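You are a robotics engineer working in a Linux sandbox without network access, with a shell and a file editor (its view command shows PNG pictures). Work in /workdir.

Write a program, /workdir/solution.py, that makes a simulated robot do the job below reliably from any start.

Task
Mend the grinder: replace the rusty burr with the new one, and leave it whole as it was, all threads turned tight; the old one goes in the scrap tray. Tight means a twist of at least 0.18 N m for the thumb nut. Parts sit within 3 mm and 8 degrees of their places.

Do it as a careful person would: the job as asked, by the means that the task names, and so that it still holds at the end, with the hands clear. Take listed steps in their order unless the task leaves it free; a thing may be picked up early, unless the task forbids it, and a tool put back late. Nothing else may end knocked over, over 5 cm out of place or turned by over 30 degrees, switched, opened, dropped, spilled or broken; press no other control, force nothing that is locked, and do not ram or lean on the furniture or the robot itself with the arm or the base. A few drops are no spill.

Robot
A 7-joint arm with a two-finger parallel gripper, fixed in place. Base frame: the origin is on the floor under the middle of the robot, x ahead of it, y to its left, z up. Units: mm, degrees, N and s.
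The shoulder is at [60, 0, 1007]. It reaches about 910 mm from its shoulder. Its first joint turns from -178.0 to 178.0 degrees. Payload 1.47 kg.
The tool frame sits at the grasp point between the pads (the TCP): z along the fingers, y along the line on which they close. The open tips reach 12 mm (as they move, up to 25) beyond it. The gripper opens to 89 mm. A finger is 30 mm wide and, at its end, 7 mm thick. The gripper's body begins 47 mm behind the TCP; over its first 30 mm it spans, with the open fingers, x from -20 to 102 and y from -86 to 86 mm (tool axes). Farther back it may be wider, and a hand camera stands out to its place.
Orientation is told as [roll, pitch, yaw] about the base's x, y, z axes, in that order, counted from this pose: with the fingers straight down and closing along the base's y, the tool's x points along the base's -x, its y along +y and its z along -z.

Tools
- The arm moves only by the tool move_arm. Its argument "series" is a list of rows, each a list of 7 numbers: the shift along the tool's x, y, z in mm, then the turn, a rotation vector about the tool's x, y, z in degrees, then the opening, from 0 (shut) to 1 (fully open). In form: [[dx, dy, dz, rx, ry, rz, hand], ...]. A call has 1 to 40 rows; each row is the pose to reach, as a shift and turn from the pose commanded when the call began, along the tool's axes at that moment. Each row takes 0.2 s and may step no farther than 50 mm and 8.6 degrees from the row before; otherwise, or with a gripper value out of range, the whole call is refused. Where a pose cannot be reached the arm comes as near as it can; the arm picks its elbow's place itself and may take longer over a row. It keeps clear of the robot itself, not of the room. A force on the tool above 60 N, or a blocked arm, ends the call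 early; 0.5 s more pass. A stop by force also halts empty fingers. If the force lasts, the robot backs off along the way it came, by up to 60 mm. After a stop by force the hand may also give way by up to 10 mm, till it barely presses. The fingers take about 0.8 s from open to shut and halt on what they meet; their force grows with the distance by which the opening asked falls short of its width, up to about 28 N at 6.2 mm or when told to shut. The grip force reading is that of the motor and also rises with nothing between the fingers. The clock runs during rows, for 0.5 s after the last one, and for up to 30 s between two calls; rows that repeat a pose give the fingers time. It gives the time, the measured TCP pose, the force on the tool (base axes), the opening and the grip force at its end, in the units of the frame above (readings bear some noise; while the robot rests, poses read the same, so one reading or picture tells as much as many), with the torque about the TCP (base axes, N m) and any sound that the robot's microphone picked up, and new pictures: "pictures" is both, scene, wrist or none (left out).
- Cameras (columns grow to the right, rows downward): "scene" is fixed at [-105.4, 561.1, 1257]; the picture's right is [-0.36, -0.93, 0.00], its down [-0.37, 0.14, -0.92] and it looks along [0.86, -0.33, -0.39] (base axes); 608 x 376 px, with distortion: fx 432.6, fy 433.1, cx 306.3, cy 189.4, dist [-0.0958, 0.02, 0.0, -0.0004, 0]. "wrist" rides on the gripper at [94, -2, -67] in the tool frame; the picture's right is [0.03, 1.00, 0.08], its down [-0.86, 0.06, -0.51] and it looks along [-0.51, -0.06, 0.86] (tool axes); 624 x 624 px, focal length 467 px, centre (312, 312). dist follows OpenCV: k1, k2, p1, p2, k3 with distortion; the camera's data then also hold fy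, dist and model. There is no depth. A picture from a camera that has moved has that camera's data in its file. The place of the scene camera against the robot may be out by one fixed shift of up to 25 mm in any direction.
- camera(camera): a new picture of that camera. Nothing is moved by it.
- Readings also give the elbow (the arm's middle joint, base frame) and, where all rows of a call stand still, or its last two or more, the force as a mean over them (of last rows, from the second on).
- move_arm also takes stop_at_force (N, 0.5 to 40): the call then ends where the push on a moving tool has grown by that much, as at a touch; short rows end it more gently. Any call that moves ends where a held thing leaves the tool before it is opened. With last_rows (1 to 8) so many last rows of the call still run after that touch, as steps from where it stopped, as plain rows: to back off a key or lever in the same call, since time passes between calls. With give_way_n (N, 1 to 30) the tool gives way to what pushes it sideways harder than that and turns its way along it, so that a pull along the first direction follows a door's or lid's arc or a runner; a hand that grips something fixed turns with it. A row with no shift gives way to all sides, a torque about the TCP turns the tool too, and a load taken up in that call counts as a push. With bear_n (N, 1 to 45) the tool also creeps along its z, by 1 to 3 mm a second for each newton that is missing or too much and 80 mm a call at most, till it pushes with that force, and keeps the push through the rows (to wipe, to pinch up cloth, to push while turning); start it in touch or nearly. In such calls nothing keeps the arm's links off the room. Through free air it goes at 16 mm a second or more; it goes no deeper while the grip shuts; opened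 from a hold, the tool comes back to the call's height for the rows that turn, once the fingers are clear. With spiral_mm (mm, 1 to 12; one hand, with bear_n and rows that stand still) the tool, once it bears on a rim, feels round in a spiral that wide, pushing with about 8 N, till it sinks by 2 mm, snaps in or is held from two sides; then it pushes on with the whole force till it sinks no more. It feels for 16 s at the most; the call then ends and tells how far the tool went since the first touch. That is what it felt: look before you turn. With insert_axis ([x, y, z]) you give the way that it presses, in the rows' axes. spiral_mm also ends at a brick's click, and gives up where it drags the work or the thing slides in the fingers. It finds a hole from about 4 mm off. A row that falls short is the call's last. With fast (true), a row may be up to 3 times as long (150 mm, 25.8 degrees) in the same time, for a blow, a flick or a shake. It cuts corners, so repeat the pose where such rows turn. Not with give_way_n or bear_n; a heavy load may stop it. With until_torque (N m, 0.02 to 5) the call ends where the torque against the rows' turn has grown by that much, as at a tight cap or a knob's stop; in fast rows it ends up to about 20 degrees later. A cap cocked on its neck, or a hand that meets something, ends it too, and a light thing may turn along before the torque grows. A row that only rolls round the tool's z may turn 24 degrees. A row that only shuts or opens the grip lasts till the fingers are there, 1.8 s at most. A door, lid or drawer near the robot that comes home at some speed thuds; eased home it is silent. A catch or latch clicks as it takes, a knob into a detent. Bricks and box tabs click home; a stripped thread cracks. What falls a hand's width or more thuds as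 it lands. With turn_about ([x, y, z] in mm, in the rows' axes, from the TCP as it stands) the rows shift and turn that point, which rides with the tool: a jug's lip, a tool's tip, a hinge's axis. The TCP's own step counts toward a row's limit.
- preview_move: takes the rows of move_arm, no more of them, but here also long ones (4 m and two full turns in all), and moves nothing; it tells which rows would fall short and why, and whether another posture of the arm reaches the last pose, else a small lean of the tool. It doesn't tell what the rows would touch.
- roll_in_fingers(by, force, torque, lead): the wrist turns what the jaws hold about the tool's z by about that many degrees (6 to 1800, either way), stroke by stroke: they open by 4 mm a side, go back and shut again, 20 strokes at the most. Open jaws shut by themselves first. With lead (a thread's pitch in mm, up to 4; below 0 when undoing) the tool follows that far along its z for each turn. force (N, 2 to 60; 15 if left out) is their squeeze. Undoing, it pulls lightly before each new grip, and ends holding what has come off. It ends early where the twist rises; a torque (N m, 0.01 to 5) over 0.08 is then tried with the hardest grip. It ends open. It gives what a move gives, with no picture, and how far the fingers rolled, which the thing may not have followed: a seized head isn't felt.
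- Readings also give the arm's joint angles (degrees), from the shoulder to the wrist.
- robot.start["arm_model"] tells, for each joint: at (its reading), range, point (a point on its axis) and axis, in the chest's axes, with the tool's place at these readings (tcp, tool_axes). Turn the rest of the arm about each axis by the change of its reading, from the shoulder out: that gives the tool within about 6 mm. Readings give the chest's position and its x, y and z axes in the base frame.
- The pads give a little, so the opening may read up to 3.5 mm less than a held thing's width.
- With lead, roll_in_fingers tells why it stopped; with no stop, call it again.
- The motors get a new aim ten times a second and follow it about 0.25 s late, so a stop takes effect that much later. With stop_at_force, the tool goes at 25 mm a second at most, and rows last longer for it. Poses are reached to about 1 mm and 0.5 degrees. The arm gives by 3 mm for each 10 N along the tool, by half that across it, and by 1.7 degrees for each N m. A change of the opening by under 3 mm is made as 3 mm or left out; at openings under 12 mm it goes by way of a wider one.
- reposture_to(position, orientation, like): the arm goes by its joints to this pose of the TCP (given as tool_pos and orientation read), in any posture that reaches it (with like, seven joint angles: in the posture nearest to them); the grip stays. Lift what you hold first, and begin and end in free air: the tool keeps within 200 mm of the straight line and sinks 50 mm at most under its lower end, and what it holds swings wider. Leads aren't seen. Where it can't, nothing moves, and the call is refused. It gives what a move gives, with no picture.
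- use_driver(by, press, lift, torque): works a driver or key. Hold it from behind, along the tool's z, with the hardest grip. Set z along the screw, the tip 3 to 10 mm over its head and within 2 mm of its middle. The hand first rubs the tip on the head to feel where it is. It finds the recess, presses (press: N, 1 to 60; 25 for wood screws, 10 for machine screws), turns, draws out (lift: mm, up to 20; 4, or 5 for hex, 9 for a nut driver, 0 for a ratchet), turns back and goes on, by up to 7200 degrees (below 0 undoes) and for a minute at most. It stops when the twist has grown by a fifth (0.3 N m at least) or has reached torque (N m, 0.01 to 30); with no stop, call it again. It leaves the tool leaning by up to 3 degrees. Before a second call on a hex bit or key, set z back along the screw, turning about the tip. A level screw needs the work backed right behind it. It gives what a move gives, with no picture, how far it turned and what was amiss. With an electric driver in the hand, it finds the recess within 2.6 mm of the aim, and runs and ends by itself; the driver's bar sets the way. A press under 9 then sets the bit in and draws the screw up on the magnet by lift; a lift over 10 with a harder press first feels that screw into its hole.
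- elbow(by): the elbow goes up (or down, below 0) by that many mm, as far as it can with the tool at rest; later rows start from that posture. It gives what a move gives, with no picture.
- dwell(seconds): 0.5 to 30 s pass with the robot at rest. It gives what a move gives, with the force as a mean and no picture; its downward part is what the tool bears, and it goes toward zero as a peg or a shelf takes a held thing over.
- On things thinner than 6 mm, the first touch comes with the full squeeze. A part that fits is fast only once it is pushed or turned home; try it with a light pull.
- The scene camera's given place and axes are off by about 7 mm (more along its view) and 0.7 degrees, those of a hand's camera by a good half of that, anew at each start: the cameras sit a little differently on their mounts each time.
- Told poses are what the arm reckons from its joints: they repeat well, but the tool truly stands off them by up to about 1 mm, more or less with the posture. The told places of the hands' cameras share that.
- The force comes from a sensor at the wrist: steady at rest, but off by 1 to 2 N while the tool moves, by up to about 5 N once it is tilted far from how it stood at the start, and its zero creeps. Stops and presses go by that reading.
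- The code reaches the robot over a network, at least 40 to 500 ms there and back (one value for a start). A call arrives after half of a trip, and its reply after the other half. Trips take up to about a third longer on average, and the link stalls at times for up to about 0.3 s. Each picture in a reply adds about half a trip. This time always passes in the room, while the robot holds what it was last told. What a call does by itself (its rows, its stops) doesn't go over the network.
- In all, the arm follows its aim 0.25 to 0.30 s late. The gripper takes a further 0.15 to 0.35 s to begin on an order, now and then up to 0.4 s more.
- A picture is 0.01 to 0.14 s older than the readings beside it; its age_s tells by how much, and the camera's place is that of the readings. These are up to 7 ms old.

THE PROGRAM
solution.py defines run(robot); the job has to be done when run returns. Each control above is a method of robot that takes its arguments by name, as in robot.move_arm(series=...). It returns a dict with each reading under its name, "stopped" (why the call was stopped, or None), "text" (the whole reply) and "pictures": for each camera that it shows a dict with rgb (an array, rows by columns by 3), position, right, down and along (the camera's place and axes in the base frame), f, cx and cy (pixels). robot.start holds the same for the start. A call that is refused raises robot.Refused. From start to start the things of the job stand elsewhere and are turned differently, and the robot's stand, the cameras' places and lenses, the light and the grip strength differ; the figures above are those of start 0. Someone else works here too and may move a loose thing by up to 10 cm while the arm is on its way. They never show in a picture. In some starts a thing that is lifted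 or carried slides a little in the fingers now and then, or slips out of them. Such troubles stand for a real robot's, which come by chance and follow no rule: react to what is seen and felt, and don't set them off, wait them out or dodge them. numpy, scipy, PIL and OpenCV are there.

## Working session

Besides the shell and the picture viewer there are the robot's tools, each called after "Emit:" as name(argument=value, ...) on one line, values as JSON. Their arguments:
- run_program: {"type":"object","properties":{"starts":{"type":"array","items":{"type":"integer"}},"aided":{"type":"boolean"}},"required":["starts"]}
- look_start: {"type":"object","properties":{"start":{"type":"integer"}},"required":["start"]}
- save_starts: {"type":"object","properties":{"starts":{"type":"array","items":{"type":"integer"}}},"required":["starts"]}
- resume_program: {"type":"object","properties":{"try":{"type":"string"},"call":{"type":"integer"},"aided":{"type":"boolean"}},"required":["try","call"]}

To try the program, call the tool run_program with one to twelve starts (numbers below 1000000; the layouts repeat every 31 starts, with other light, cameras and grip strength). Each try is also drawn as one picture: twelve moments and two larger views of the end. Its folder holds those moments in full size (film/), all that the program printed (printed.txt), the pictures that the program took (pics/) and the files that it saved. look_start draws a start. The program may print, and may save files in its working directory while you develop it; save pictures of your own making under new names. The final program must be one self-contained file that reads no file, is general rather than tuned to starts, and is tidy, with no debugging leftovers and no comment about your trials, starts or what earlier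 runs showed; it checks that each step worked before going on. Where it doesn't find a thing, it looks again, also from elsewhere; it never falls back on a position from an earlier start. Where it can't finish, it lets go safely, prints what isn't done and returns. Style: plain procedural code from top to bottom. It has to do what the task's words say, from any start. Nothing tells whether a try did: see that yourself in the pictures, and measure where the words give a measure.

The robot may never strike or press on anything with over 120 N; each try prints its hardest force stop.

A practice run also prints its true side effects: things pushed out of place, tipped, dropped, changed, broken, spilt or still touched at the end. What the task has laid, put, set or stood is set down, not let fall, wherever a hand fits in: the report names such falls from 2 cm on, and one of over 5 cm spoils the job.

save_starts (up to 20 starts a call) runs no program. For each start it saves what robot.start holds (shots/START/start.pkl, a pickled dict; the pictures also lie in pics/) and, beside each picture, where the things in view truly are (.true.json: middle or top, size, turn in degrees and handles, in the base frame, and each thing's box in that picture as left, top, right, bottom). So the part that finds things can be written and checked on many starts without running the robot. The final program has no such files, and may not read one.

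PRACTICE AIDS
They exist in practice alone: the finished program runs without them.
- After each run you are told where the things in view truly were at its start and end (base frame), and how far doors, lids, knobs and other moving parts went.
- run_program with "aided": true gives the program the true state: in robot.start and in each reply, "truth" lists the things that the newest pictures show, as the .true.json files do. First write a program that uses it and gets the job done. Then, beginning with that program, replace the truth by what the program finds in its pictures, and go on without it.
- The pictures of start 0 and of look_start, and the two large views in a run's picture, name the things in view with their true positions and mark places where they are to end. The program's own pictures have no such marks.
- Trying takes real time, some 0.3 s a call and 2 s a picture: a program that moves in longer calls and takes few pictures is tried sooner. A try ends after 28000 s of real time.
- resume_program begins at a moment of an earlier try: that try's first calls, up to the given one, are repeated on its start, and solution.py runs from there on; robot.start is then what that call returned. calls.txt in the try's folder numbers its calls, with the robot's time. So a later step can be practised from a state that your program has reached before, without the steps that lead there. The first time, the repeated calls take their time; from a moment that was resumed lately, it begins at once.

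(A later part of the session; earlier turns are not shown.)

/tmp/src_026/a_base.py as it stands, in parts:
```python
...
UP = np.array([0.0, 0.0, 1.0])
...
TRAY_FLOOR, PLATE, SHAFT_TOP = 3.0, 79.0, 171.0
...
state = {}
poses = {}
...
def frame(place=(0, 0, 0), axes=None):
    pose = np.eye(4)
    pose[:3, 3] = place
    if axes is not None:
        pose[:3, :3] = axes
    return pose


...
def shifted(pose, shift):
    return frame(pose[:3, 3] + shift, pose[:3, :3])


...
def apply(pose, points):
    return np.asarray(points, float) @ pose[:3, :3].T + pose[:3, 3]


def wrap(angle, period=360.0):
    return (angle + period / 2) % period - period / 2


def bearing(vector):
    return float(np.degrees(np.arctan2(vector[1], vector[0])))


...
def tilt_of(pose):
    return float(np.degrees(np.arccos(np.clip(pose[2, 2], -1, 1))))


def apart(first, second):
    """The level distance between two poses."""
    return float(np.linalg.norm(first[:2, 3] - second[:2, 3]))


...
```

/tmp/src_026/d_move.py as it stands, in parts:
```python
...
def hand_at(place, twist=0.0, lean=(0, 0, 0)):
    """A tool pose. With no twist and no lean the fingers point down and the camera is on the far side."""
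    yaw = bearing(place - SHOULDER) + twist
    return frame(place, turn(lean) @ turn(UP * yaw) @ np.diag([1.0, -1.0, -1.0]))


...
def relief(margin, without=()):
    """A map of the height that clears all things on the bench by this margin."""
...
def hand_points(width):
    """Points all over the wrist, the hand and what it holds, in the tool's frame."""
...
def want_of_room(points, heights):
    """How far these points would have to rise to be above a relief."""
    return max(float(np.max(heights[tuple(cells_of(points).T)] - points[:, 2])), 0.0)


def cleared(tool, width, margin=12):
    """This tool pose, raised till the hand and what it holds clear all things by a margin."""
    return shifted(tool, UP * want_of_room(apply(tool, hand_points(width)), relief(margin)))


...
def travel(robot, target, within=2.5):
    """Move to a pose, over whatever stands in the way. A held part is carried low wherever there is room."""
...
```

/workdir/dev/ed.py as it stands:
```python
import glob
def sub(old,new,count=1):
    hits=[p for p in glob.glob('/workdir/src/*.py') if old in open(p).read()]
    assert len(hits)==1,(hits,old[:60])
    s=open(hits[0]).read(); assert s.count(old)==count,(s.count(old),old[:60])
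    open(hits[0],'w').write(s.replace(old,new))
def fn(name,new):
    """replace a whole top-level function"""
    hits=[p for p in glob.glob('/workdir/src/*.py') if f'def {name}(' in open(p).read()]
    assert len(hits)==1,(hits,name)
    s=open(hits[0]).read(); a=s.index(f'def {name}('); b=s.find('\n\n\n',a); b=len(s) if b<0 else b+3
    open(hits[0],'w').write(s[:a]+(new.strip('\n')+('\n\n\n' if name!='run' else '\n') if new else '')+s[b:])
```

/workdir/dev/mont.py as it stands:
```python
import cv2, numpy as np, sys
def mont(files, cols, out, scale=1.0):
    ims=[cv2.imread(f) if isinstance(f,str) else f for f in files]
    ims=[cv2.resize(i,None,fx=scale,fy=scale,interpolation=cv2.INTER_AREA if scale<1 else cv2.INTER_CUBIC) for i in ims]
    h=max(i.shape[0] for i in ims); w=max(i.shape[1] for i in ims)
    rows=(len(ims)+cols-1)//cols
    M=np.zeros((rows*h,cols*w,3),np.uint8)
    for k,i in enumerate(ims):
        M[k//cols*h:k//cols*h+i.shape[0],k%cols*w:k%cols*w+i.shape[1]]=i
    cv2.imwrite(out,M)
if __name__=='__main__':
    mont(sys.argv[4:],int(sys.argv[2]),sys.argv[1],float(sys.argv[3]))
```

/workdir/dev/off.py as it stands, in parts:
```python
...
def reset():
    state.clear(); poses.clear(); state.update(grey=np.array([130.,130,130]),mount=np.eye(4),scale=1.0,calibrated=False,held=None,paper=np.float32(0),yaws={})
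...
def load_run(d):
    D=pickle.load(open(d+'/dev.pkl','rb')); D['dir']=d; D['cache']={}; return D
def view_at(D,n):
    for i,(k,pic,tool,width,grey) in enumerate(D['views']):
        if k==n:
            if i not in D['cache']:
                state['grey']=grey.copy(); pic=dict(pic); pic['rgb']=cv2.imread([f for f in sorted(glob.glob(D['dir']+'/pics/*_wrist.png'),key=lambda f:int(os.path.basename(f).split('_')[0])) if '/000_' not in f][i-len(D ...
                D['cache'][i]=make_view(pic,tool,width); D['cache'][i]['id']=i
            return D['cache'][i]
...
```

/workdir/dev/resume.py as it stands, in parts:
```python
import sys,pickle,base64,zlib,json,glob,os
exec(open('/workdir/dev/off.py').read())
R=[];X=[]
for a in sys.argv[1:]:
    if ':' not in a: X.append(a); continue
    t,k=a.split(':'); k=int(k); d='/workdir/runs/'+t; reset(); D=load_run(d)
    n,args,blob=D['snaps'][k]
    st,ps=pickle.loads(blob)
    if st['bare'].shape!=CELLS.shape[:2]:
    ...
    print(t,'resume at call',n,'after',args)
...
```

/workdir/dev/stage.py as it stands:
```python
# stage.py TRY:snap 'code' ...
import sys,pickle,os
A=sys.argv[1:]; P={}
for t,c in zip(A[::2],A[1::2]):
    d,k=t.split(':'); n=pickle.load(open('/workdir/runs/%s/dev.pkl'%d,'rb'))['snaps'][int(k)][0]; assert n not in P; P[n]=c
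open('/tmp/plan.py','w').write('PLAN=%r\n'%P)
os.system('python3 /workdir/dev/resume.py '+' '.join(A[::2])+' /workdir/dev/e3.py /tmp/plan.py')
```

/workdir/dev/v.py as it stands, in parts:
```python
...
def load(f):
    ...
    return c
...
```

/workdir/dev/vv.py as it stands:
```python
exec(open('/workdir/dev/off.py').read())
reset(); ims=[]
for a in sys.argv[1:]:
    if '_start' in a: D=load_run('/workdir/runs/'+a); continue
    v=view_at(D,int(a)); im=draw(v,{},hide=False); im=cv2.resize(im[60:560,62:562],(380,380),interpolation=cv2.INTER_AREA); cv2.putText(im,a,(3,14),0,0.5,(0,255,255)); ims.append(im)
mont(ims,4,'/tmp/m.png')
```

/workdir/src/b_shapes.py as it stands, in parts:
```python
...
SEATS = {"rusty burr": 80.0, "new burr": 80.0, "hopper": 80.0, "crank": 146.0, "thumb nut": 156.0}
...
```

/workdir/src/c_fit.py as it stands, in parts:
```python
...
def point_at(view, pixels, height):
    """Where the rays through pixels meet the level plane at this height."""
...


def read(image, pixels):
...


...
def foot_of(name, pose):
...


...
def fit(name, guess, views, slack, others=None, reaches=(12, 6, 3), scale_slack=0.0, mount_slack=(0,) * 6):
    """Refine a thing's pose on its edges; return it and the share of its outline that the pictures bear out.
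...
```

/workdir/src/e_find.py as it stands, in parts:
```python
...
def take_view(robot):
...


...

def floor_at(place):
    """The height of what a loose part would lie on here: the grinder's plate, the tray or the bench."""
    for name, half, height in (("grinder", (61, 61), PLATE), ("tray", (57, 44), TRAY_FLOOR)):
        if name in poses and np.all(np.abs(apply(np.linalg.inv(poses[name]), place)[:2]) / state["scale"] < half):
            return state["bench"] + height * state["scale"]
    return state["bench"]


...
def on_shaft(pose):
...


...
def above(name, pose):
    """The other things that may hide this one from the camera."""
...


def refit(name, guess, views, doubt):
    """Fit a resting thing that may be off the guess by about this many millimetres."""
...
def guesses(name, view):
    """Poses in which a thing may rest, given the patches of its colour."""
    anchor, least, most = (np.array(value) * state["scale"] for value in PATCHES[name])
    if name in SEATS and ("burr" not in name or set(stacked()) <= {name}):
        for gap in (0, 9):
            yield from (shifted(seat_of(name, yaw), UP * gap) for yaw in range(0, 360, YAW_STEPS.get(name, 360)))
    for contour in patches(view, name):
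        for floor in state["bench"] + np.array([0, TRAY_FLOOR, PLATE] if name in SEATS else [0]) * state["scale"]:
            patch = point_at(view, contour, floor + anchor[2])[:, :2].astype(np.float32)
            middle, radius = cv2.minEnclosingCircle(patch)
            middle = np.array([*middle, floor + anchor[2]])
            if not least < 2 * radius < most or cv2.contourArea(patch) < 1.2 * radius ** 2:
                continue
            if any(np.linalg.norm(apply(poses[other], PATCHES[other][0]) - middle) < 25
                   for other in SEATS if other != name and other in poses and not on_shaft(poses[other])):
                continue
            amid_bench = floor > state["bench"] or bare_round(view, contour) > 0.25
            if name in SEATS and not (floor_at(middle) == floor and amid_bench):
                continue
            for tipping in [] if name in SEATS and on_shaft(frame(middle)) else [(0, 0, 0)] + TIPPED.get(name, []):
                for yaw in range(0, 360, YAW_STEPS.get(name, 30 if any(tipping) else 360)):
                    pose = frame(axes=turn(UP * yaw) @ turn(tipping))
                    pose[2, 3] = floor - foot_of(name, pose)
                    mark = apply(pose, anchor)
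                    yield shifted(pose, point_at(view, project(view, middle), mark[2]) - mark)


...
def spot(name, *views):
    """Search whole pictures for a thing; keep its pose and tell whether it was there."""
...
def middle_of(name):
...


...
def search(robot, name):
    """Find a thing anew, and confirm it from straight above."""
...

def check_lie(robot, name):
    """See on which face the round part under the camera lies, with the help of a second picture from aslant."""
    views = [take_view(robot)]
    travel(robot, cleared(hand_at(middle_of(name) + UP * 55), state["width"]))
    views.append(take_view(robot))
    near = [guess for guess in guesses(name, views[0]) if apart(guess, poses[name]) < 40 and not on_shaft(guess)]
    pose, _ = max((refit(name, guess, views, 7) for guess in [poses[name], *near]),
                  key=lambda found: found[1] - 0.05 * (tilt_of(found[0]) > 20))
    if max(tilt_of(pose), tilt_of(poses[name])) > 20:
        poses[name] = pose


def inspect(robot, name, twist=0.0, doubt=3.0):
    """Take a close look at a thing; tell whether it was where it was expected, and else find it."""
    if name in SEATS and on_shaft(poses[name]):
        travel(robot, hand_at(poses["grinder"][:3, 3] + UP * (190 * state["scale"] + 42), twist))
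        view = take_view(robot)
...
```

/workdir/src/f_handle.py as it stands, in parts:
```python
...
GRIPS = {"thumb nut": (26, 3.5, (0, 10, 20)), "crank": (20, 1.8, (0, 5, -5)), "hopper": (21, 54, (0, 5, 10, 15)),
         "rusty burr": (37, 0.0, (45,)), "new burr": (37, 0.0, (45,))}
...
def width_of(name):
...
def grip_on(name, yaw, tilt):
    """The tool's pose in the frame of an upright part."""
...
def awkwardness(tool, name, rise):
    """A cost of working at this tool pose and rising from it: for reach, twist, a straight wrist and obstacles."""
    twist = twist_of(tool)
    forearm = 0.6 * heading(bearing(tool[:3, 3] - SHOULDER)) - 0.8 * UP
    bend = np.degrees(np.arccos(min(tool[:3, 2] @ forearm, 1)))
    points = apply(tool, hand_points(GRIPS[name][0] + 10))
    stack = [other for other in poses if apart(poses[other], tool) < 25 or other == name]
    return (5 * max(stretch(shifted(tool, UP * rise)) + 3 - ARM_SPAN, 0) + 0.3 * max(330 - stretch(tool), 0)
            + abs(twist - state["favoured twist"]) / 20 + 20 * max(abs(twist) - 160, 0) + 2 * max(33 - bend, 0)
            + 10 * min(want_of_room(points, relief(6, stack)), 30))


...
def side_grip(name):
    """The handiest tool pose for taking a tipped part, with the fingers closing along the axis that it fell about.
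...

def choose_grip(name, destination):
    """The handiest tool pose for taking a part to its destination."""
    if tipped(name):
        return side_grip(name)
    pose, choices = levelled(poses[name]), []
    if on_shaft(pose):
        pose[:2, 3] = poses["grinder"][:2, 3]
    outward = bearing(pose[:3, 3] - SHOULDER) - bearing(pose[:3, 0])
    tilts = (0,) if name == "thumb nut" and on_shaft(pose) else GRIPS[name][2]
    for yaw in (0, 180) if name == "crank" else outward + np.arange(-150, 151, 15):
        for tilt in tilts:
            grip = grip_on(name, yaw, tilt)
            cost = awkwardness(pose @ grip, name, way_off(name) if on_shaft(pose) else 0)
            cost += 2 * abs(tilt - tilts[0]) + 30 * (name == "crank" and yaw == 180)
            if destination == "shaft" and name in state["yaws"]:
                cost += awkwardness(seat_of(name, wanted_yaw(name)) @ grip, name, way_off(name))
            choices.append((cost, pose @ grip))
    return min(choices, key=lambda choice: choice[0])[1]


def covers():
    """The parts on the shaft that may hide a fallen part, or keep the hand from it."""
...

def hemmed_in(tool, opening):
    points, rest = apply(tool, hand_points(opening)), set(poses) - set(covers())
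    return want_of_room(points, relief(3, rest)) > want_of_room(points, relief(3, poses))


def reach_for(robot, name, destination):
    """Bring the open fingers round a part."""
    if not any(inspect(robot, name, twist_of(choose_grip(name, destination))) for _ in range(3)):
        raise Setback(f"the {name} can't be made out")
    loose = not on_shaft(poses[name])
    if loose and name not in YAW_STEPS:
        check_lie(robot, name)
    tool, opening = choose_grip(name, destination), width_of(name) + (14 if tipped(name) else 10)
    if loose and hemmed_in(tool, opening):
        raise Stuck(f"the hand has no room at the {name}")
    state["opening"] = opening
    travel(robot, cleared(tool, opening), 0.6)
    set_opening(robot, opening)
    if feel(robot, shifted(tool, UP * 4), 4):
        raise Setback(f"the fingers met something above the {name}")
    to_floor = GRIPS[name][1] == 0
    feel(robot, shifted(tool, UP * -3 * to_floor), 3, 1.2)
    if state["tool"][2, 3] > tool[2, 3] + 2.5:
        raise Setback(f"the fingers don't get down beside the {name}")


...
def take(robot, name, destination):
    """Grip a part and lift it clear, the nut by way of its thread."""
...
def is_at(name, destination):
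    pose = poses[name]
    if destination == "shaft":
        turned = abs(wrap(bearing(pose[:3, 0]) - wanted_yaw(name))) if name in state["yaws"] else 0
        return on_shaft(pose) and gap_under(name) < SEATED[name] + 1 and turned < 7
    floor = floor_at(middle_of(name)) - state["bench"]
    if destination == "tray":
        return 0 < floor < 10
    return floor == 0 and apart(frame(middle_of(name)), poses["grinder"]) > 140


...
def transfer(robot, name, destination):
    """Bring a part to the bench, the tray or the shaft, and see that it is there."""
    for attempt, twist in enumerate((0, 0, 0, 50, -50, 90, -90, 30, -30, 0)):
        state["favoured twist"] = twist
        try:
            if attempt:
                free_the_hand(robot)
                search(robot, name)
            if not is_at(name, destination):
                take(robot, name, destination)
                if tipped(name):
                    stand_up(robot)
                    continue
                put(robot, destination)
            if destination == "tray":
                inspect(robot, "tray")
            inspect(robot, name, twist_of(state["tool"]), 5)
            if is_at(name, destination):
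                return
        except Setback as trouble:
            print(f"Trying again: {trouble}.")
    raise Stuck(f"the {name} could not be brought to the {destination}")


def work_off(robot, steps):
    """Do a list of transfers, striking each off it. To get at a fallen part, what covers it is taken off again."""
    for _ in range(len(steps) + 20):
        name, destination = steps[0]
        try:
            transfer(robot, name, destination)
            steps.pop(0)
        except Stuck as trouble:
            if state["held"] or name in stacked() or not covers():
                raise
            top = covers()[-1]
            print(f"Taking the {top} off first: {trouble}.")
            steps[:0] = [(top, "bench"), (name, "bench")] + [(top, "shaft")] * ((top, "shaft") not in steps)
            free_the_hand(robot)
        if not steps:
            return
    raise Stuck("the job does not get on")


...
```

```bash
cd /workdir && python3 - <<'EOF'
import pickle,glob
for d in sorted(glob.glob('runs/025_*')):
    print(d,[s[0] for s in pickle.load(open(d+'/dev.pkl','rb'))['snaps']], open(d+'/printed.txt').read().count('slipped'))
EOF
python3 dev/stage.py 025_start3:7 "_drop(robot,'thumb nut',(0,28),178)" 025_start29:7 "_drop(robot,'thumb nut',(60,45),178)" 025_start28:7 "p=middle_of('thumb nut'); _tip(robot,'thumb nut',p,62,-20,26,14); _tip(robot,'thumb nut',p,62,-20,26,14)"
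```

```text
runs/025_start13 [17, 109, 131, 155, 180, 223, 246, 271, 293] 0
runs/025_start16 [17, 109, 131, 153, 181, 213, 256, 282, 304] 0
runs/025_start19 [17, 106, 128, 149, 174] 2
runs/025_start24 [17, 116, 139, 160, 186, 361, 392, 412, 436] 0
runs/025_start25 [17, 125, 147, 170, 197, 230, 255, 284, 305] 0
runs/025_start26 [17, 123, 145, 167, 194, 224, 245, 271, 295] 0
runs/025_start27 [17, 124, 148, 170, 197, 249, 285, 356, 381] 2
runs/025_start28 [18, 127, 149, 172, 200, 231, 254, 277, 302] 0
runs/025_start29 [17, 129, 152, 173, 196, 221, 249, 273, 295] 0
runs/025_start3 [17, 117, 143, 166, 194, 221, 251, 277, 303] 0
runs/025_start30 [17, 108, 131, 153, 180, 205, 226, 251, 274] 0
runs/025_start9 [17, 145, 168, 189, 216, 241, 274, 299, 323] 0Traceback (most recent call last):
  File "/workdir/dev/stage.py", line 5, in <module>
    d,k=t.split(':'); n=pickle.load(open('/workdir/runs/%s/dev.pkl'%d,'rb'))['snaps'][int(k)][0]; assert n not in P; P[n]=c
                                                                                                         ^^^^^^^^^^
AssertionError
```

```bash
cd /workdir && python3 dev/stage.py 025_start3:7 "_drop(robot,'thumb nut',(0,28),178)" 025_start29:7 "_drop(robot,'thumb nut',(60,45),178)" 025_start30:7 "p=middle_of('thumb nut'); _tip(robot,'thumb nut',p,62,-20,26,14); _tip(robot,'thumb nut',p,62,-20,26,14)"
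```

```text
1472 solution.py
025_start3 resume at call 277 after ['crank', 'shaft']
025_start29 resume at call 273 after ['crank', 'shaft']
025_start30 resume at call 251 after ['crank', 'shaft']
```

Emit:
resume_program(try="025_start3", call=277, aided=true)

```text
start 3: the program ran to its end; ended at 761 s after 177 calls; force stops 0; side effects: none; picture: runs/030_start3/film.png
truly, at the start (base frame, mm): coffee grinder middle [673.0, 305.0, 812.0], turned -15.0 degrees; new burr middle [537.0, 425.0, 743.0], turned 33.0 degrees; hopper middle [674.0, 308.0, 838.0], turned -15.0 degrees; crank middle [716.0, 297.0, 886.0], turned -15.0 degrees; thumb nut middle [674.0, 308.0, 892.0], turned 28.0 degrees; mill scrap top [768.0, 113.0, 734.0], turned -59.0 degrees
truly, at the end (base frame, mm): coffee grinder middle [673.0, 305.0, 812.0], turned -15.0 degrees; new burr middle [674.0, 309.0, 819.0], turned 16.0 degrees; hopper middle [440.0, 496.0, 762.0], turned -28.0 degrees; crank middle [521.0, 338.0, 751.0], turned 36.0 degrees; thumb nut middle [453.0, 515.0, 781.0], turned -64.0 degrees; rusty burr middle [768.0, 113.0, 747.0], turned 87.0 degrees; mill scrap top [768.0, 113.0, 734.0], turned -59.0 degrees
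Taking the crank off first: the thumb nut is nowhere to be seen.
Taking the hopper off first: the hand has no room at the thumb nut.
Trying again: the fingers met something above the hopper.
Giving up the thumb nut is nowhere to be seen
```

Emit:
resume_program(try="025_start29", call=273, aided=true)

```text
start 29: the program ran to its end; ended at 1115 s after 335 calls; force stops 0; side effects: none; picture: runs/031_start29/film.png
truly, at the start (base frame, mm): coffee grinder middle [624.0, 363.0, 835.0], turned -20.0 degrees; new burr middle [443.0, 458.0, 761.0], turned 5.0 degrees; hopper middle [626.0, 367.0, 863.0], turned -20.0 degrees; crank middle [668.0, 351.0, 919.0], turned -20.0 degrees; thumb nut middle [626.0, 367.0, 920.0], turned -20.0 degrees; rusty burr middle [626.0, 367.0, 843.0], turned -20.0 degrees; mill scrap top [740.0, 109.0, 751.0], turned -62.0 degrees
truly, at the end (base frame, mm): coffee grinder middle [624.0, 363.0, 835.0], turned -20.0 degrees; new burr middle [626.0, 367.0, 843.0], turned -13.0 degrees; hopper middle [626.0, 367.0, 863.0], turned -20.0 degrees; crank middle [670.0, 351.0, 914.0], turned -20.0 degrees; thumb nut middle [778.0, 471.0, 760.0], turned 17.0 degrees; rusty burr middle [739.0, 109.0, 765.0], turned -48.0 degrees; mill scrap top [740.0, 109.0, 751.0], turned -62.0 degrees; scrap tray middle [740.0, 109.0, 760.0], turned -62.0 degrees
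Taking the crank off first: the hand has no room at the thumb nut.
Taking the crank off first: the hand has no room at the thumb nut.
Taking the crank off first: the hand has no room at the thumb nut.
Taking the crank off first: the hand has no room at the thumb nut.
Taking the crank off first: the hand has no room at the thumb nut.
Taking the crank off first: the hand has no room at the thumb nut.
Giving up the job does not get on
```

Emit:
resume_program(try="025_start30", call=251, aided=true)

```text
start 30: the program ran to its end; ended at 2760 s after 1345 calls; force stops 0; side effects: none; picture: runs/032_start30/film.png
truly, at the start (base frame, mm): coffee grinder middle [550.0, 458.0, 820.0], turned -36.0 degrees; new burr middle [459.0, 363.0, 749.0], turned 6.0 degrees; hopper middle [552.0, 461.0, 847.0], turned -36.0 degrees; crank middle [588.0, 435.0, 900.0], turned -36.0 degrees; thumb nut middle [552.0, 461.0, 903.0], turned 139.0 degrees; mill scrap top [568.0, 288.0, 740.0], turned 33.0 degrees
truly, at the end (base frame, mm): 
Trying again: the thumb nut does not go down the shaft.
Trying again: the thumb nut does not go down the shaft.
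Trying again: the thumb nut does not go down the shaft.
Trying again: the thumb nut does not go down the shaft.
Trying again: the thumb nut does not go down the shaft.
Trying again: the thumb nut does not go down the shaft.
Trying again: the thumb nut does not go down the shaft.
Trying again: the thumb nut does not go down the shaft.
Trying again: the thumb nut does not go down the shaft.
Trying again: the thumb nut does not go down the shaft.
Giving up the thumb nut could not be brought to the shaft
```

```bash
cd /workdir && head -50 runs/032_start30/log.txt | cut -c1-170; echo; sed -n '8,40p' runs/031_start29/log.txt | cut -c1-170
```

```text
254   475  feel False tool-target [-0.1  0.2  0.7] F [-1.1, 1.2, -0.8]
259   490  feel True tool-target [ 0.1  0.1 58.8] F [0.1, 0.1, 0.1]
264   501  feel False tool-target [0.3 0.2 0.2] F [-0.9, 1.2, -0.9]
269   516  feel True tool-target [-0.5  0.2 55.1] F [0.3, 0.3, -0.4]
271   519  > transfer thumb nut shaft
273   523    track thumb nut True q1.00 (217.8 513.3 737.8 y34.2 t0.0) 
278   533    check_lie thumb nut (217.8 513.3 737.8 y34.2 t0.0) top 0 
281   539    feel False tool-target [ 0.3 -0.3 -0.5] F [-0.3, 0.3, 0.3]
282   540    feel False tool-target [ 0.5 -0.3  0.3] F [-0.3, 0.4, 0.2]
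284   543    grasp thumb nut w 23.5 q0.87 hold [ 0.7  0.2 28.2] [-0.  -0.1  0. ] TRUE [218.0, 514.0] z736.0 y140.0 t180
285   545    feel False tool-target [ 0.3  0.6 -0.2] F [-0.4, 0.6, -0.7]
285   545    > thread_on
289   552      track grinder True q0.87 (551.9 461.1 737.8 y54.2 t0.0) TRUE [550.0, 458.0] z736.0 y-36.0 t0
289   552      check_hold q0.93 hold [ 0.7  0.2 28.2] [-0.  -0.1  0. ] (551.1 460.1 917.0 y34.6 t0.2) TRUE [552.0, 460.0] z914.0 y141.0 t180
293   556      feel True tool-target [-0.2 -0.9 22.3] F [-0.4, 0.3, 0.6]
295   563      feel True tool-target [-0.9 -0.3 20.5] F [-0.5, 0.4, 0.9]
300   568      feel True tool-target [ 0.1  0.5 22.4] F [-0.6, 0.3, 0.7]
302   575      feel True tool-target [-0.2  0.2 20.3] F [-0.2, 0.5, 0.9]
307   580      feel True tool-target [-0.1 -0.  22. ] F [-0.5, 0.3, 0.6]
309   587      feel True tool-target [-0.4 -0.1 20. ] F [-0.7, 0.5, 0.8]
315   593      feel True tool-target [-0.1 -0.3 22.5] F [-0.5, 0.2, 0.8]
317   599      feel True tool-target [-0.8  0.1 20.6] F [-0.5, 0.4, 0.9]
323   606      feel True tool-target [-0.5 -0.2 22.4] F [-0.7, 0.4, 0.5]
325   612      feel True tool-target [-0.6  0.1 20.4] F [-0.4, 0.3, 1.2]
332   619      feel True tool-target [ 0.3 -0.3 22.2] F [-0.7, 0.8, 0.4]
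334   626      feel True tool-target [ 0.4 -0.5 20.2] F [-0.6, 0.3, 0.9]
339   631      feel True tool-target [ 0.1 -0.6 22.4] F [-0.8, 0.2, 0.6]
341   638      feel True tool-target [-0.5 -0.2 20.2] F [-0.8, 0.4, 0.9]
348   645      feel True tool-target [-0.4  0.2 22.4] F [-0.4, 0.5, 0.6]
350   651      feel True tool-target [-1.   0.3 20.2] F [-0.8, 0.3, 0.8]
355   657      feel True tool-target [ 0.3 -0.1 22.4] F [-0.8, 0.6, 1.0]
357   663      feel True tool-target [-0.6  0.2 20.2] F [-0.7, 0.4, 1.0]
362   668      feel True tool-target [-0.   0.4 22.4] F [-0.4, 0.7, 0.6]
364   675      feel True tool-target [-0.6 -0.  20.2] F [-0.7, 0.4, 1.0]
369   680      feel True tool-target [ 0.8 -0.  22.2] F [-0.4, 0.8, 0.5]
371   687      feel True tool-target [ 0.6  0.4 20.1] F [-0.6, 0.4, 0.5]
376   692      feel True tool-target [-0.5 -0.4 22.3] F [-0.4, 1.0, 0.3]
378   698      feel True tool-target [-1.   0.2 20.3] F [-0.7, 0.2, 0.9]
385   706      feel True tool-target [-0.  -0.3 22.4] F [-1.0, 0.3, 0.8]
387   712      feel True tool-target [-0.3 -0.4 20.4] F [-0.7, 0.5, 1.0]
392   717      feel True tool-target [ 0.1  1.  22.4] F [-0.6, 0.5, 0.7]
394   724      feel True tool-target [-0.2  0.7 20.4] F [-0.6, 0.6, 0.8]
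397   727      SETBACK the thumb nut does not go down the shaft
397   727    > free_the_hand
398   728      feel False tool-target [0.4 0.5 0.3] F [-0.4, 0.8, -0.8]
398   728      > set_down
401   734        check_hold q0.98 hold [ 0.7  0.2 28.2] [-0.  -0.1  0. ] (357.8 373.2 769.8 y28.3 t0.2) TRUE [358.0, 373.0] z767.0 y134.0 t180
402   736        feel False tool-target [ 0.  -0.6 -0.8] F [-0.8, 0.5, -0.4]
403   739        feel True tool-target [-0.2  0.8 12.7] F [-0.5, 0.7, 0.5]
405   742    > search thumb nut

294   568  > search thumb nut
296   571    spot thumb nut True (777.4 472.1 747.2 y-13.6 t0.0) TRUE [778.0, 471.0] z742.0 y17.0 t90
300   576    spot thumb nut True (774.3 483.9 761.8 y109.3 t93.8) TRUE [778.0, 471.0] z742.0 y17.0 t90
300   576  > transfer thumb nut shaft
302   579    track thumb nut True q0.81 (774.4 483.8 761.2 y106.4 t91.8) TRUE [778.0, 471.0] z742.0 y17.0 t90
305   583    check_lie thumb nut (774.3 483.9 761.9 y110.6 t94.1) top -75 TRUE [778.0, 471.0] z742.0 y17.0 t90
305   583  > free_the_hand
307   586  > transfer crank bench
309   590    track grinder True q0.90 (625.7 366.8 747.2 y-20.2 t0.0) TRUE [624.0, 363.0] z747.0 y-20.0 t0
309   590    track crank True q0.76 (625.4 367.1 897.4 y-20.5 t6.3) TRUE [670.0, 350.0] z887.0 y-20.0 t7
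312   596    feel False tool-target [0.1 0.1 0.1] F [0.0, 0.2, -0.6]
313   598    feel False tool-target [0.3 0.1 0.1] F [-0.2, 0.0, -0.3]
316   602    grasp crank w 18.4 q0.81 hold [-0.5  0.1 25.9] [ 0.1 -6.6 -0. ] TRUE [669.0, 351.0] z895.0 y-20.0 t2
317   605    feel False tool-target [-0.3 -0.2  0.2] F [-0.1, 0.0, -1.0]
317   605    > set_down
321   612      check_hold q0.92 hold [-0.5  0.1 25.9] [ 0.1 -6.6 -0. ] (548.4 205.7 779.1 y-8.8 t0.3) TRUE [594.0, 199.0] z779.0 y-9.0 t1
322   614      feel False tool-target [0.1 0.3 0.3] F [-0.2, 0.0, -0.8]
323   617      feel True tool-target [-0.4  0.1 13. ] F [-0.3, -0.2, 0.0]
327   623    track crank True q0.82 (548.0 206.0 747.2 y-9.0 t0.0) TRUE [593.0, 199.0] z748.0 y-9.0 t0
327   623  > transfer thumb nut bench
331   630    track thumb nut True q0.80 (773.9 483.5 761.7 y117.5 t93.6) TRUE [778.0, 471.0] z742.0 y17.0 t90
331   630  > transfer crank shaft
335   637    track crank True q0.82 (547.9 206.0 747.2 y-9.0 t0.0) TRUE [593.0, 199.0] z748.0 y-9.0 t0
343   650    feel False tool-target [-0.   0.4 -0.3] F [-0.5, -0.3, -0.3]
344   652    feel False tool-target [-0.  -0.4  0.7] F [-0.4, -0.1, -0.4]
346   655    grasp crank w 18.4 q0.95 hold [ 0.   0.1 27.4] [-0.1 -0.2  0. ] TRUE [593.0, 199.0] z748.0 y-9.0 t0
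347   657    feel False tool-target [ 0.7 -0.2 -0.6] F [-0.3, -0.1, -1.0]
347   657    > thread_on
351   664      track grinder True q0.91 (625.7 366.7 747.2 y-20.2 t0.0) TRUE [624.0, 363.0] z747.0 y-20.0 t0
351   664      check_hold q0.92 hold [ 0.   0.1 27.4] [-0.1 -0.2  0. ] (625.2 367.0 934.1 y-20.0 t0.1) TRUE [668.0, 351.0] z934.0 y-20.0 t0
355   672      feel True tool-target [-0.1 -0.2  5.5] F [-0.4, -0.5, 0.3]
359   678    track grinder True q0.90 (625.7 366.6 747.2 y-20.2 t0.0) TRUE [624.0, 363.0] z747.0 y-20.0 t0
359   678    track crank True q0.77 (625.4 366.8 897.4 y-20.2 t6.4) TRUE [670.0, 350.0] z886.0 y-20.0 t7
```

```bash
cd /workdir && sed -n '6,75p' runs/030_start3/log.txt | cut -c1-160
```

```text
297   517  feel False tool-target [ 0.2 -0.1 -0.8] F [-0.2, 0.0, -0.2]
300   523  DROPPED thumb nut
302   526  > search thumb nut
304   528    spot thumb nut False  TRUE [682.0, 330.0] z839.0 y-32.0 t28
306   531    spot thumb nut False  TRUE [682.0, 330.0] z839.0 y-32.0 t28
308   534    spot thumb nut True (701.2 339.4 805.1 y6.7 t0.0) TRUE [682.0, 330.0] z839.0 y-32.0 t28
310   536    spot thumb nut True (680.9 328.0 805.1 y-19.9 t0.0) TRUE [682.0, 330.0] z839.0 y-32.0 t28
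310   536  > transfer thumb nut shaft
312   539    track thumb nut False q0.48 (680.9 328.0 805.1 y-19.9 t0.0) TRUE [682.0, 330.0] z839.0 y-32.0 t28
312   539    spot thumb nut False  TRUE [682.0, 330.0] z839.0 y-32.0 t28
312   539    > search thumb nut
314   542      spot thumb nut False  TRUE [682.0, 330.0] z839.0 y-32.0 t28
316   544      spot thumb nut False  TRUE [682.0, 330.0] z839.0 y-32.0 t28
318   547      spot thumb nut True (701.4 340.9 805.1 y-15.6 t0.0) TRUE [682.0, 330.0] z839.0 y-32.0 t28
320   550      spot thumb nut False  TRUE [682.0, 330.0] z839.0 y-32.0 t28
322   553      spot thumb nut True (670.5 356.4 812.0 y-72.1 t52.9) TRUE [682.0, 330.0] z839.0 y-32.0 t28
324   556      spot thumb nut False  TRUE [682.0, 330.0] z839.0 y-32.0 t28
326   558      spot thumb nut False  TRUE [682.0, 330.0] z839.0 y-32.0 t28
328   561      spot thumb nut False  TRUE [682.0, 330.0] z839.0 y-32.0 t28
330   564      spot thumb nut False  TRUE [682.0, 330.0] z839.0 y-32.0 t28
332   566      spot thumb nut False  TRUE [682.0, 330.0] z839.0 y-32.0 t28
334   569      spot thumb nut False  
336   571      spot thumb nut False  TRUE [682.0, 330.0] z839.0 y-32.0 t28
338   575      spot thumb nut True (679.5 339.5 829.6 y-100.6 t178.4) TRUE [682.0, 330.0] z839.0 y-32.0 t28
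340   578      spot thumb nut False  TRUE [682.0, 330.0] z839.0 y-32.0 t28
342   582      spot thumb nut False  TRUE [682.0, 330.0] z839.0 y-32.0 t28
344   585      spot thumb nut False  
346   589      spot thumb nut False  
348   592      spot thumb nut False  
349   592      REFUSED reposture_to it found no way there; nothing moved
349   592  > free_the_hand
351   594  > transfer crank bench
354   603    track grinder True q0.89 (674.0 308.2 730.2 y75.1 t0.0) TRUE [673.0, 305.0] z731.0 y-15.0 t0
354   603    track crank True q0.78 (673.9 308.6 869.8 y-15.4 t5.5) TRUE [717.0, 298.0] z861.0 y-15.0 t6
361   616    feel False tool-target [ 0.2 -0.3  0.3] F [-0.5, 0.0, 0.4]
362   617    feel False tool-target [ 0.5  0.6 -0.1] F [-0.4, -0.1, 0.4]
365   620    grasp crank w 17.2 q0.85 hold [-0.8 -0.  26.4] [-1.7 -5.5  0.1] TRUE [715.0, 298.0] z867.0 y-15.0 t2
366   623    feel False tool-target [ 0.3 -0.1 -0.2] F [-0.6, 0.1, -0.6]
366   623    > set_down
370   629      check_hold q0.96 hold [-0.8 -0.  26.4] [-1.7 -5.5  0.1] (488.3 312.4 762.8 y36.1 t0.1) TRUE [523.0, 337.0] z762.0 y36.0 t0
371   631      feel False tool-target [ 0.5 -0.2  0.4] F [-0.5, 0.2, -0.4]
372   634      feel True tool-target [ 0.1  0.2 13.1] F [-0.3, 0.3, 0.4]
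376   639    track crank True q0.84 (486.7 312.3 730.2 y36.3 t0.0) TRUE [521.0, 338.0] z731.0 y36.0 t0
376   639  > transfer thumb nut bench
378   642    track thumb nut False q0.00 (679.5 339.5 730.2 y-100.6 t0.0) TRUE [682.0, 330.0] z839.0 y-32.0 t28
378   642    spot thumb nut True (691.7 323.9 825.2 y-18.1 t132.0) TRUE [682.0, 330.0] z839.0 y-32.0 t28
380   644    track thumb nut True q0.53 (690.8 325.6 825.2 y-18.3 t131.9) TRUE [682.0, 330.0] z839.0 y-32.0 t28
383   648    check_lie thumb nut (690.8 328.4 825.3 y-16.4 t134.0) top 160 TRUE [682.0, 330.0] z839.0 y-32.0 t28
383   648  > free_the_hand
385   651  > transfer hopper bench
387   653    track grinder True q0.94 (674.0 308.5 730.2 y75.1 t0.0) TRUE [673.0, 305.0] z731.0 y-15.0 t0
387   653    track hopper True q0.87 (674.7 308.2 806.4 y164.4 t0.0) TRUE [675.0, 308.0] z807.0 y-16.0 t0
390   660    feel True tool-target [0.2 0.4 5.9] F [-0.7, -0.6, 0.9]
390   660    > free_the_hand
392   662    > search hopper
394   665      spot hopper True (674.5 308.3 807.5 y164.5 t0.0) TRUE [675.0, 308.0] z807.0 y-15.0 t0
396   667      spot hopper True (674.6 308.2 807.3 y164.4 t0.0) TRUE [675.0, 308.0] z807.0 y-15.0 t0
398   671    track grinder True q0.91 (674.0 308.0 730.2 y75.1 t0.0) TRUE [673.0, 305.0] z731.0 y-15.0 t0
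398   671    track hopper True q0.87 (674.6 307.8 806.2 y164.5 t0.0) TRUE [675.0, 308.0] z807.0 y-15.0 t0
401   678    feel False tool-target [ 0.5  0.2 -0.4] F [-0.5, 0.1, 0.3]
402   680    feel False tool-target [-0.1 -0.6  0.4] F [-0.4, 0.0, 0.4]
404   682    grasp hopper w 20.4 q0.87 hold [-4.4  0.  77.4] [ 0.2 -5.  -0. ] TRUE [674.0, 308.0] z807.0 y-24.0 t0
405   690    feel False tool-target [-0.3  0.5 -0.8] F [-0.3, 0.2, -2.4]
405   690    > set_down
410   697      check_hold q0.93 hold [-4.4  0.  77.4] [ 0.2 -5.  -0. ] (439.8 496.2 761.9 y153.3 t0.2) TRUE [440.0, 496.0] z762.0 y-28.0 t0
411   700      feel False tool-target [0.3 0.  0.2] F [-0.3, 0.1, -2.2]
412   702      feel True tool-target [ 0.3  0.  12.8] F [-0.5, 0.3, -1.6]
416   707    track hopper True q0.89 (439.7 496.0 730.2 y151.8 t0.0) TRUE [440.0, 496.0] z731.0 y-28.0 t0
416   707  > transfer thumb nut bench
419   712    track thumb nut False q0.07 (690.8 328.4 825.3 y-16.4 t134.0) TRUE [453.0, 515.0] z763.0 y-64.0 t51
```

```bash
cd /workdir && python3 dev/vv.py 030_start3 304 310 312 380 383 387 404 416
```

```text
(no output)
```

View /tmp/m.png

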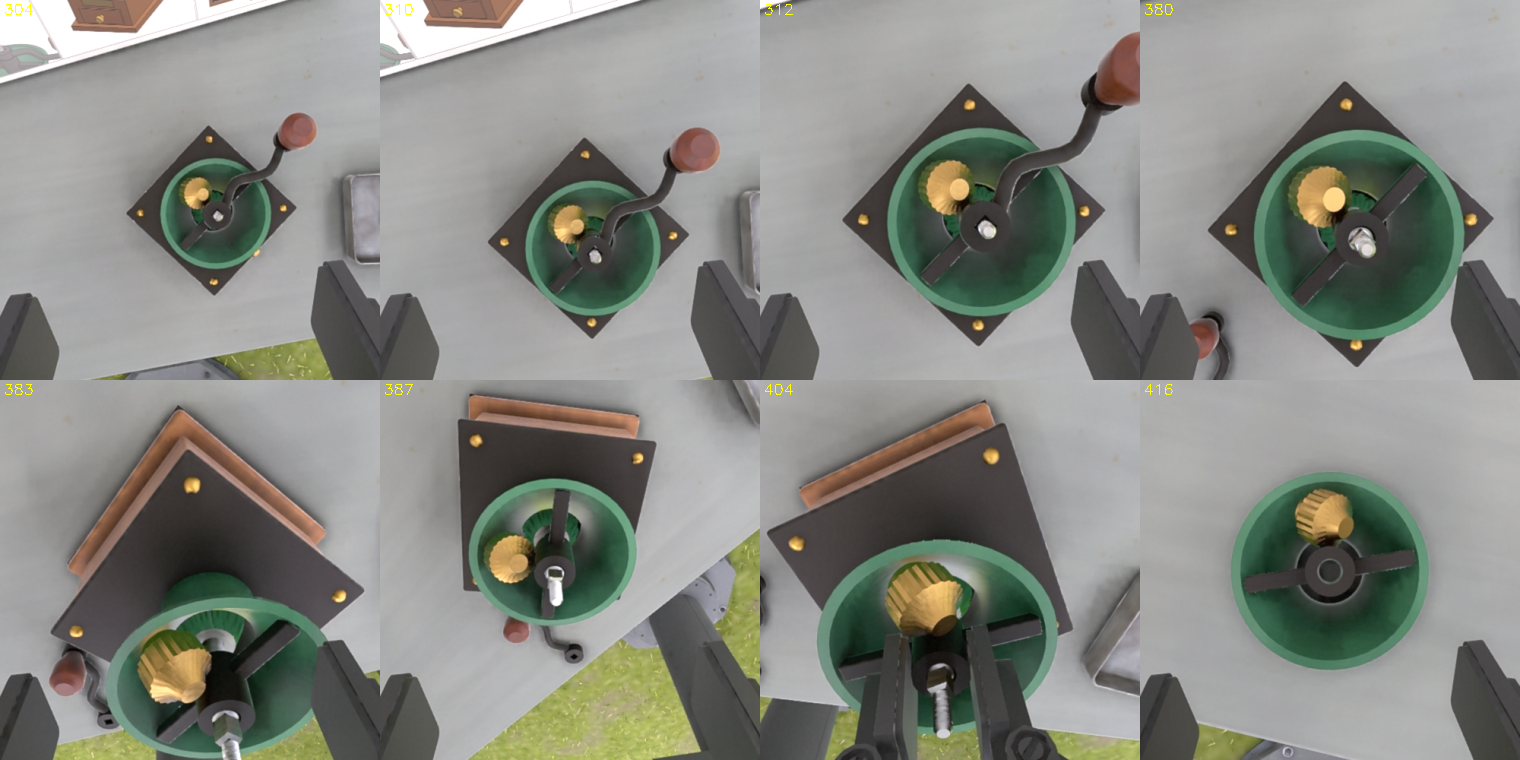

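```bash
cd /workdir && python3 - <<'EOF'
import glob,re,numpy as np
for d in sorted(glob.glob('runs/0[123]*_start*')):
    try: L=open(d+'/log.txt').read().split('\n'); M=open(d+'/moves.txt').read().split('\n')
    except Exception: continue
    g=[re.search(r'grinder True q\S+ \(([-\d.]+) ([-\d.]+) ([-\d.]+)',l) for l in L]; g=[x for x in g if x]
    if not g: continue
    g=np.array(g[0].groups(),float)
    for m in M:
        if 'left the tool' in m:
            n=int(m.split()[0]); p=np.array(re.search(r'\} \[([^\]]*)\]',m)[1].split(','),float)
            gr=[l for l in L if ('grasp ' in l or '> transfer' in l) and int(l.split()[0])<=n]
            nx=[l for l in L if 'TRUE' in l and 'spot' in l and int(l.split()[0])>n]
            print(d[5:],n,' '.join(gr[-1].split()[2:5]) if gr else '','r %.0f h %.0f'%(np.linalg.norm((p-g)[:2]),p[2]-g[2]),nx[0][-32:] if nx else '')
EOF
```

```text
014_start13 40 grasp thumb nut r 161 h 211 E [394.0, 448.0] z739.0 y89.0 t0
021_start1 258 grasp crank w r 291 h 40 E [324.0, 437.0] z745.0 y56.0 t0
021_start13 148 grasp rusty burr r 11 h 158  [456.0, 575.0] z819.0 y-59.0 t0
021_start5 236 grasp crank w r 191 h 143 546.0, 411.0] z742.0 y-134.0 t87
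024_start19 127 grasp hopper w r 0 h 178  [474.0, 399.0] z823.0 y-39.0 t0
024_start19 163 grasp rusty burr r 10 h 334  [475.0, 400.0] z823.0 y-33.0 t0
024_start19 235 grasp new burr r 188 h 203 E [405.0, 533.0] z746.0 y21.0 t0
024_start19 482 grasp crank w r 173 h 126 E [360.0, 530.0] z746.0 y58.0 t0
024_start20 228 grasp hopper w r 195 h 169 E [525.0, 379.0] z738.0 y22.0 t0
025_start19 98 > transfer thumb r 196 h 94 [636.0, 183.0] z741.0 y-21.0 t90
025_start19 189 grasp new burr r 166 h 207 255.0, 450.0] z746.0 y179.0 t180
025_start27 140 grasp crank w r 219 h 59  [-11.0, 594.0] z732.0 y24.0 t83
025_start27 299 grasp crank w r 239 h 83 [-37.0, 600.0] z708.0 y87.0 t104
026_start19 394 grasp thumb nut r 185 h 164 [660.0, 329.0] z741.0 y-87.0 t90
026_start19 411 grasp thumb nut r 196 h 207 [552.0, 369.0] z741.0 y159.0 t90
```

```bash
cd /workdir && cat > /tmp/e.py <<'EOF'
exec(open('/workdir/dev/ed.py').read())
fn('floor_at','''
def floor_at(name, place):
    """The height of what a loose part would lie on here. The nut may also lodge in the hopper's funnel."""
    ledges = [("grinder", (61, 61), PLATE), ("tray", (57, 44), TRAY_FLOOR)] if name in SEATS else []
    for other, half, height in [("hopper", (31, 31), 41)] * (name == "thumb nut") + ledges:
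        if other in poses and np.all(np.abs(apply(np.linalg.inv(poses[other]), place)[:2]) / state["scale"] < half):
            return poses[other][2, 3] + height * state["scale"]
    return state["bench"]
''')
sub('''        for floor in state["bench"] + np.array([0, TRAY_FLOOR, PLATE] if name in SEATS else [0]) * state["scale"]:
''','''        for floor in {floor_at(name, point_at(view, contour.mean(0), state["bench"] + z)) for z in range(10, 140, 40)}:
''')
sub('''floor_at(middle) == floor''','''floor_at(name, middle) == floor''')
sub('''    floor = floor_at(middle_of(name)) - state["bench"]
    if destination == "tray":
        return 0 < floor < 10
    return floor == 0 and apart(frame(middle_of(name)), poses["grinder"]) > 140
''','''    floor = floor_at(name, middle_of(name)) - state["bench"]
    if destination == "tray":
        return 0 < floor < 10
    return floor == 0 and (name != "thumb nut" or apart(pose, poses["grinder"]) > 135)
''')
fn('check_lie','''
def check_lie(robot, name):
    """See on which face the round part under the camera lies, with the help of a second picture from aslant."""
    views, choices = [take_view(robot)], []
    travel(robot, cleared(hand_at(middle_of(name) + UP * 55), state["width"]))
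    views.append(take_view(robot))
    for guess in (poses[name], *guesses(name, views[0])):
        if apart(guess, poses[name]) < 40 and not on_shaft(guess):
            tilt = 6 * (tilt_of(guess) > 20)
            pose, quality = fit(name, guess, views, (7, 7, 2, tilt, tilt, 28), above(name, guess), (18, 9, 3))
            # Upside down, the nut has the outline of an upright one, and shows its hole as well.
            choices.append((quality + 0.08 * (name == "thumb nut" and tilt_of(pose) > 160) + 0.03 * (tilt == 0), pose))
    _, pose = max(choices, key=lambda choice: choice[0])
    if max(tilt_of(pose), tilt_of(poses[name])) > 20:
        poses[name] = shifted(pose, UP * (foot_of(name, poses[name]) - foot_of(name, pose)))
''')
fn('tipped','''
def lodged(name):
    """Whether this is the nut, fallen into the hopper's funnel."""
    return name == "thumb nut" and not on_shaft(poses[name]) and apart(frame(middle_of(name)), poses["hopper"]) < 32


def tipped(name):
    return tilt_of(poses[name]) > 20 or lodged(name)
''')
sub('''def choose_grip(name, destination):
    """The handiest tool pose for taking a part to its destination."""
    if tipped(name):
        return side_grip(name)
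''','''def funnel_grip(name):
    """The handiest tool pose for taking a part out of the hopper by the fingers' corners, between bridge and rim."""
    place, across = middle_of(name), bearing(poses["hopper"][:3, 1])
    yaw = across + 0.3 * wrap(bearing(place - poses["hopper"][:3, 3]) - across, 180) + state["favoured twist"] / 6
    return min((frame(place - UP * 8) @ grip_on(name, yaw + flip, tilt) for flip in (0, 180) for tilt in (35, -30)),
               key=lambda tool: awkwardness(tool, name, 40))


def choose_grip(name, destination):
    """The handiest tool pose for taking a part to its destination."""
    if tipped(name):
        return funnel_grip(name) if lodged(name) else side_grip(name)
''')
sub('''    stack = [other for other in poses if apart(poses[other], tool) < 25 or other == name]
''','''    stack = [other for other in poses if apart(poses[other], tool @ frame((0, 0, 22))) < 34 or other == name]
''')
fn('hemmed_in','''
def hemmed_in(name, tool, opening):
    points = apply(tool, hand_points(opening))
    rest = [other for other in poses if other not in covers() or other == "hopper" and lodged(name)]
    return want_of_room(points, relief(3, rest)) > want_of_room(points, relief(3, poses))
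''')
sub('''(14 if tipped(name) else 10)
    if loose and hemmed_in(tool, opening):''','''(7 if lodged(name) else 10 + 4 * tipped(name))
    if loose and hemmed_in(name, tool, opening):''')
sub('''    tool, opening = choose_grip(name, destination), width_of(name) + (7''','''    tool = choose_grip(name, destination)
    opening = width_of(name) + (7''')
sub('''    to_floor = GRIPS[name][1] == 0
''','''    to_floor = GRIPS[name][1] == 0 or lodged(name)
''')
sub('''            if not is_at(name, destination):
                take(''','''            if destination == "open bench" or not is_at(name, destination):
                take(''')
sub('''(name, "bench")] + [(top''','''(name, "open bench")] + [(top''')
sub('''    """Bring a part to the bench, the tray or the shaft, and see that it is there."""''','''    """Bring a part to the bench, the tray, the shaft or a new place on the open bench, and see that it is there."""''')
EOF
python3 /tmp/e.py; cat > /tmp/d.py <<'EOF'
exec(open('/workdir/dev/off.py').read())
reset(); D=load_run('/workdir/runs/030_start3'); S=load_run('/workdir/runs/025_start3')
for n in (304,306,308,310,312,314,316,318,320,322,324,326,378,380,383,387,416):
    sn=[s for s in S['snaps'][:8]+D['snaps'] if s and s[0]<=n][-1]; st,ps=pickle.loads(sn[2]); state.update(st); poses.clear(); poses.update(ps)
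    v=view_at(D,n); F=[refit('thumb nut',g,[v],7) for g in guesses('thumb nut',v)]
    ok=spot('thumb nut',v); print(n,ok,middle_of('thumb nut'),round(tilt_of(poses['thumb nut'])),lodged('thumb nut'),len(F),'%.2f'%max(f[1] for f in F))
EOF
python3 /tmp/d.py
```

```text
304 True [682.44 330.9  858.64] 49 True 51 0.84
306 True [682.64 329.95 857.53] 0 True 51 0.72
308 True [682.37 330.81 858.66] 52 True 100 0.97
310 True [681.92 330.5  858.65] 52 True 51 0.82
312 True [681.67 330.29 858.37] 83 True 51 0.86
314 True [681.56 330.4  858.66] 53 True 51 0.78
316 True [682.92 330.17 857.53] 0 True 51 0.78
318 True [683.15 331.9  857.53] 0 True 100 0.91
320 True [682.06 330.35 858.65] 54 True 51 0.84
322 True [681.79 330.33 858.65] 50 True 100 0.86
324 True [681.73 330.95 858.65] 52 True 51 0.82
326 True [680.32 330.49 857.53] 0 True 51 0.71
378 True [681.93 330.85 858.63] 131 True 51 0.78
380 True [681.61 330.28 858.58] 45 True 51 0.87
383 False [679.46 339.51 742.39] 0 True 2 0.14
387 True [679.77 330.25 857.53] 0 True 51 0.80
416 False [683.95 331.01 818.31] 134 False 2 0.00
```

```bash
cd /workdir && grep -n "def lodged\|def funnel_grip\|def floor_at\|open bench\|def check_lie\|def hemmed_in" src/*.py && sed -n '/^def guesses/,/^def keep/p' src/e_find.py && sed -n '/^def reach_for/,/^def grasp/p' src/f_handle.py
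```

```text
src/e_find.py:64:def floor_at(name, place):
src/e_find.py:216:def check_lie(robot, name):
src/f_handle.py:16:def lodged(name):
src/f_handle.py:78:def funnel_grip(name):
src/f_handle.py:111:def hemmed_in(name, tool, opening):
src/f_handle.py:385:    """Bring a part to the bench, the tray, the shaft or a new place on the open bench, and see that it is there."""
src/f_handle.py:392:            if destination == "open bench" or not is_at(name, destination):
src/f_handle.py:420:            steps[:0] = [(top, "bench"), (name, "open bench")] + [(top, "shaft")] * ((top, "shaft") not in steps)
def guesses(name, view):
    """Poses in which a thing may rest, given the patches of its colour."""
    anchor, least, most = (np.array(value) * state["scale"] for value in PATCHES[name])
    if name in SEATS and ("burr" not in name or set(stacked()) <= {name}):
        for gap in (0, 9):
            yield from (shifted(seat_of(name, yaw), UP * gap) for yaw in range(0, 360, YAW_STEPS.get(name, 360)))
    for contour in patches(view, name):
        for floor in {floor_at(name, point_at(view, contour.mean(0), state["bench"] + z)) for z in range(10, 140, 40)}:
            patch = point_at(view, contour, floor + anchor[2])[:, :2].astype(np.float32)
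            middle, radius = cv2.minEnclosingCircle(patch)
            middle = np.array([*middle, floor + anchor[2]])
            if not least < 2 * radius < most or cv2.contourArea(patch) < 1.2 * radius ** 2:
                continue
            if any(np.linalg.norm(apply(poses[other], PATCHES[other][0]) - middle) < 25
                   for other in SEATS if other != name and other in poses and not on_shaft(poses[other])):
                continue
            amid_bench = floor > state["bench"] or bare_round(view, contour) > 0.25
            if name in SEATS and not (floor_at(name, middle) == floor and amid_bench):
                continue
            for tipping in [] if name in SEATS and on_shaft(frame(middle)) else [(0, 0, 0)] + TIPPED.get(name, []):
                for yaw in range(0, 360, YAW_STEPS.get(name, 30 if any(tipping) else 360)):
                    pose = frame(axes=turn(UP * yaw) @ turn(tipping))
                    pose[2, 3] = floor - foot_of(name, pose)
                    mark = apply(pose, anchor)
                    yield shifted(pose, point_at(view, project(view, middle), mark[2]) - mark)


def keep(name, pose):
def reach_for(robot, name, destination):
    """Bring the open fingers round a part."""
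    if not any(inspect(robot, name, twist_of(choose_grip(name, destination))) for _ in range(3)):
        raise Setback(f"the {name} can't be made out")
    loose = not on_shaft(poses[name])
    if loose and name not in YAW_STEPS:
        check_lie(robot, name)
    tool = choose_grip(name, destination)
    opening = width_of(name) + (7 if lodged(name) else 10 + 4 * tipped(name))
    if loose and hemmed_in(name, tool, opening):
        raise Stuck(f"the hand has no room at the {name}")
    state["opening"] = opening
    travel(robot, cleared(tool, opening), 0.6)
    set_opening(robot, opening)
    if feel(robot, shifted(tool, UP * 4), 4):
        raise Setback(f"the fingers met something above the {name}")
    to_floor = GRIPS[name][1] == 0 or lodged(name)
    feel(robot, shifted(tool, UP * -3 * to_floor), 3, 1.2)
    if state["tool"][2, 3] > tool[2, 3] + 2.5:
        raise Setback(f"the fingers don't get down beside the {name}")


def grasp(robot, name):
```

```bash
cd /workdir && cat > /tmp/e.py <<'EOF'
exec(open('/workdir/dev/ed.py').read())
sub('''for other in SEATS if other != name and other in poses and not on_shaft(poses[other])):''','''for other in SEATS.keys() & poses.keys() - {name, "hopper"} if not on_shaft(poses[other])):''')
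EOF
python3 /tmp/e.py; python3 dev/stage.py 025_start3:7 "_drop(robot,'thumb nut',(0,28),178)" 025_start29:7 "_drop(robot,'thumb nut',(60,45),178)" 025_start30:7 "p=middle_of('thumb nut'); _tip(robot,'thumb nut',p,62,-20,26,14); _tip(robot,'thumb nut',p,62,-20,26,14)"
```

```text
1492 solution.py
025_start3 resume at call 277 after ['crank', 'shaft']
025_start29 resume at call 273 after ['crank', 'shaft']
025_start30 resume at call 251 after ['crank', 'shaft']
```

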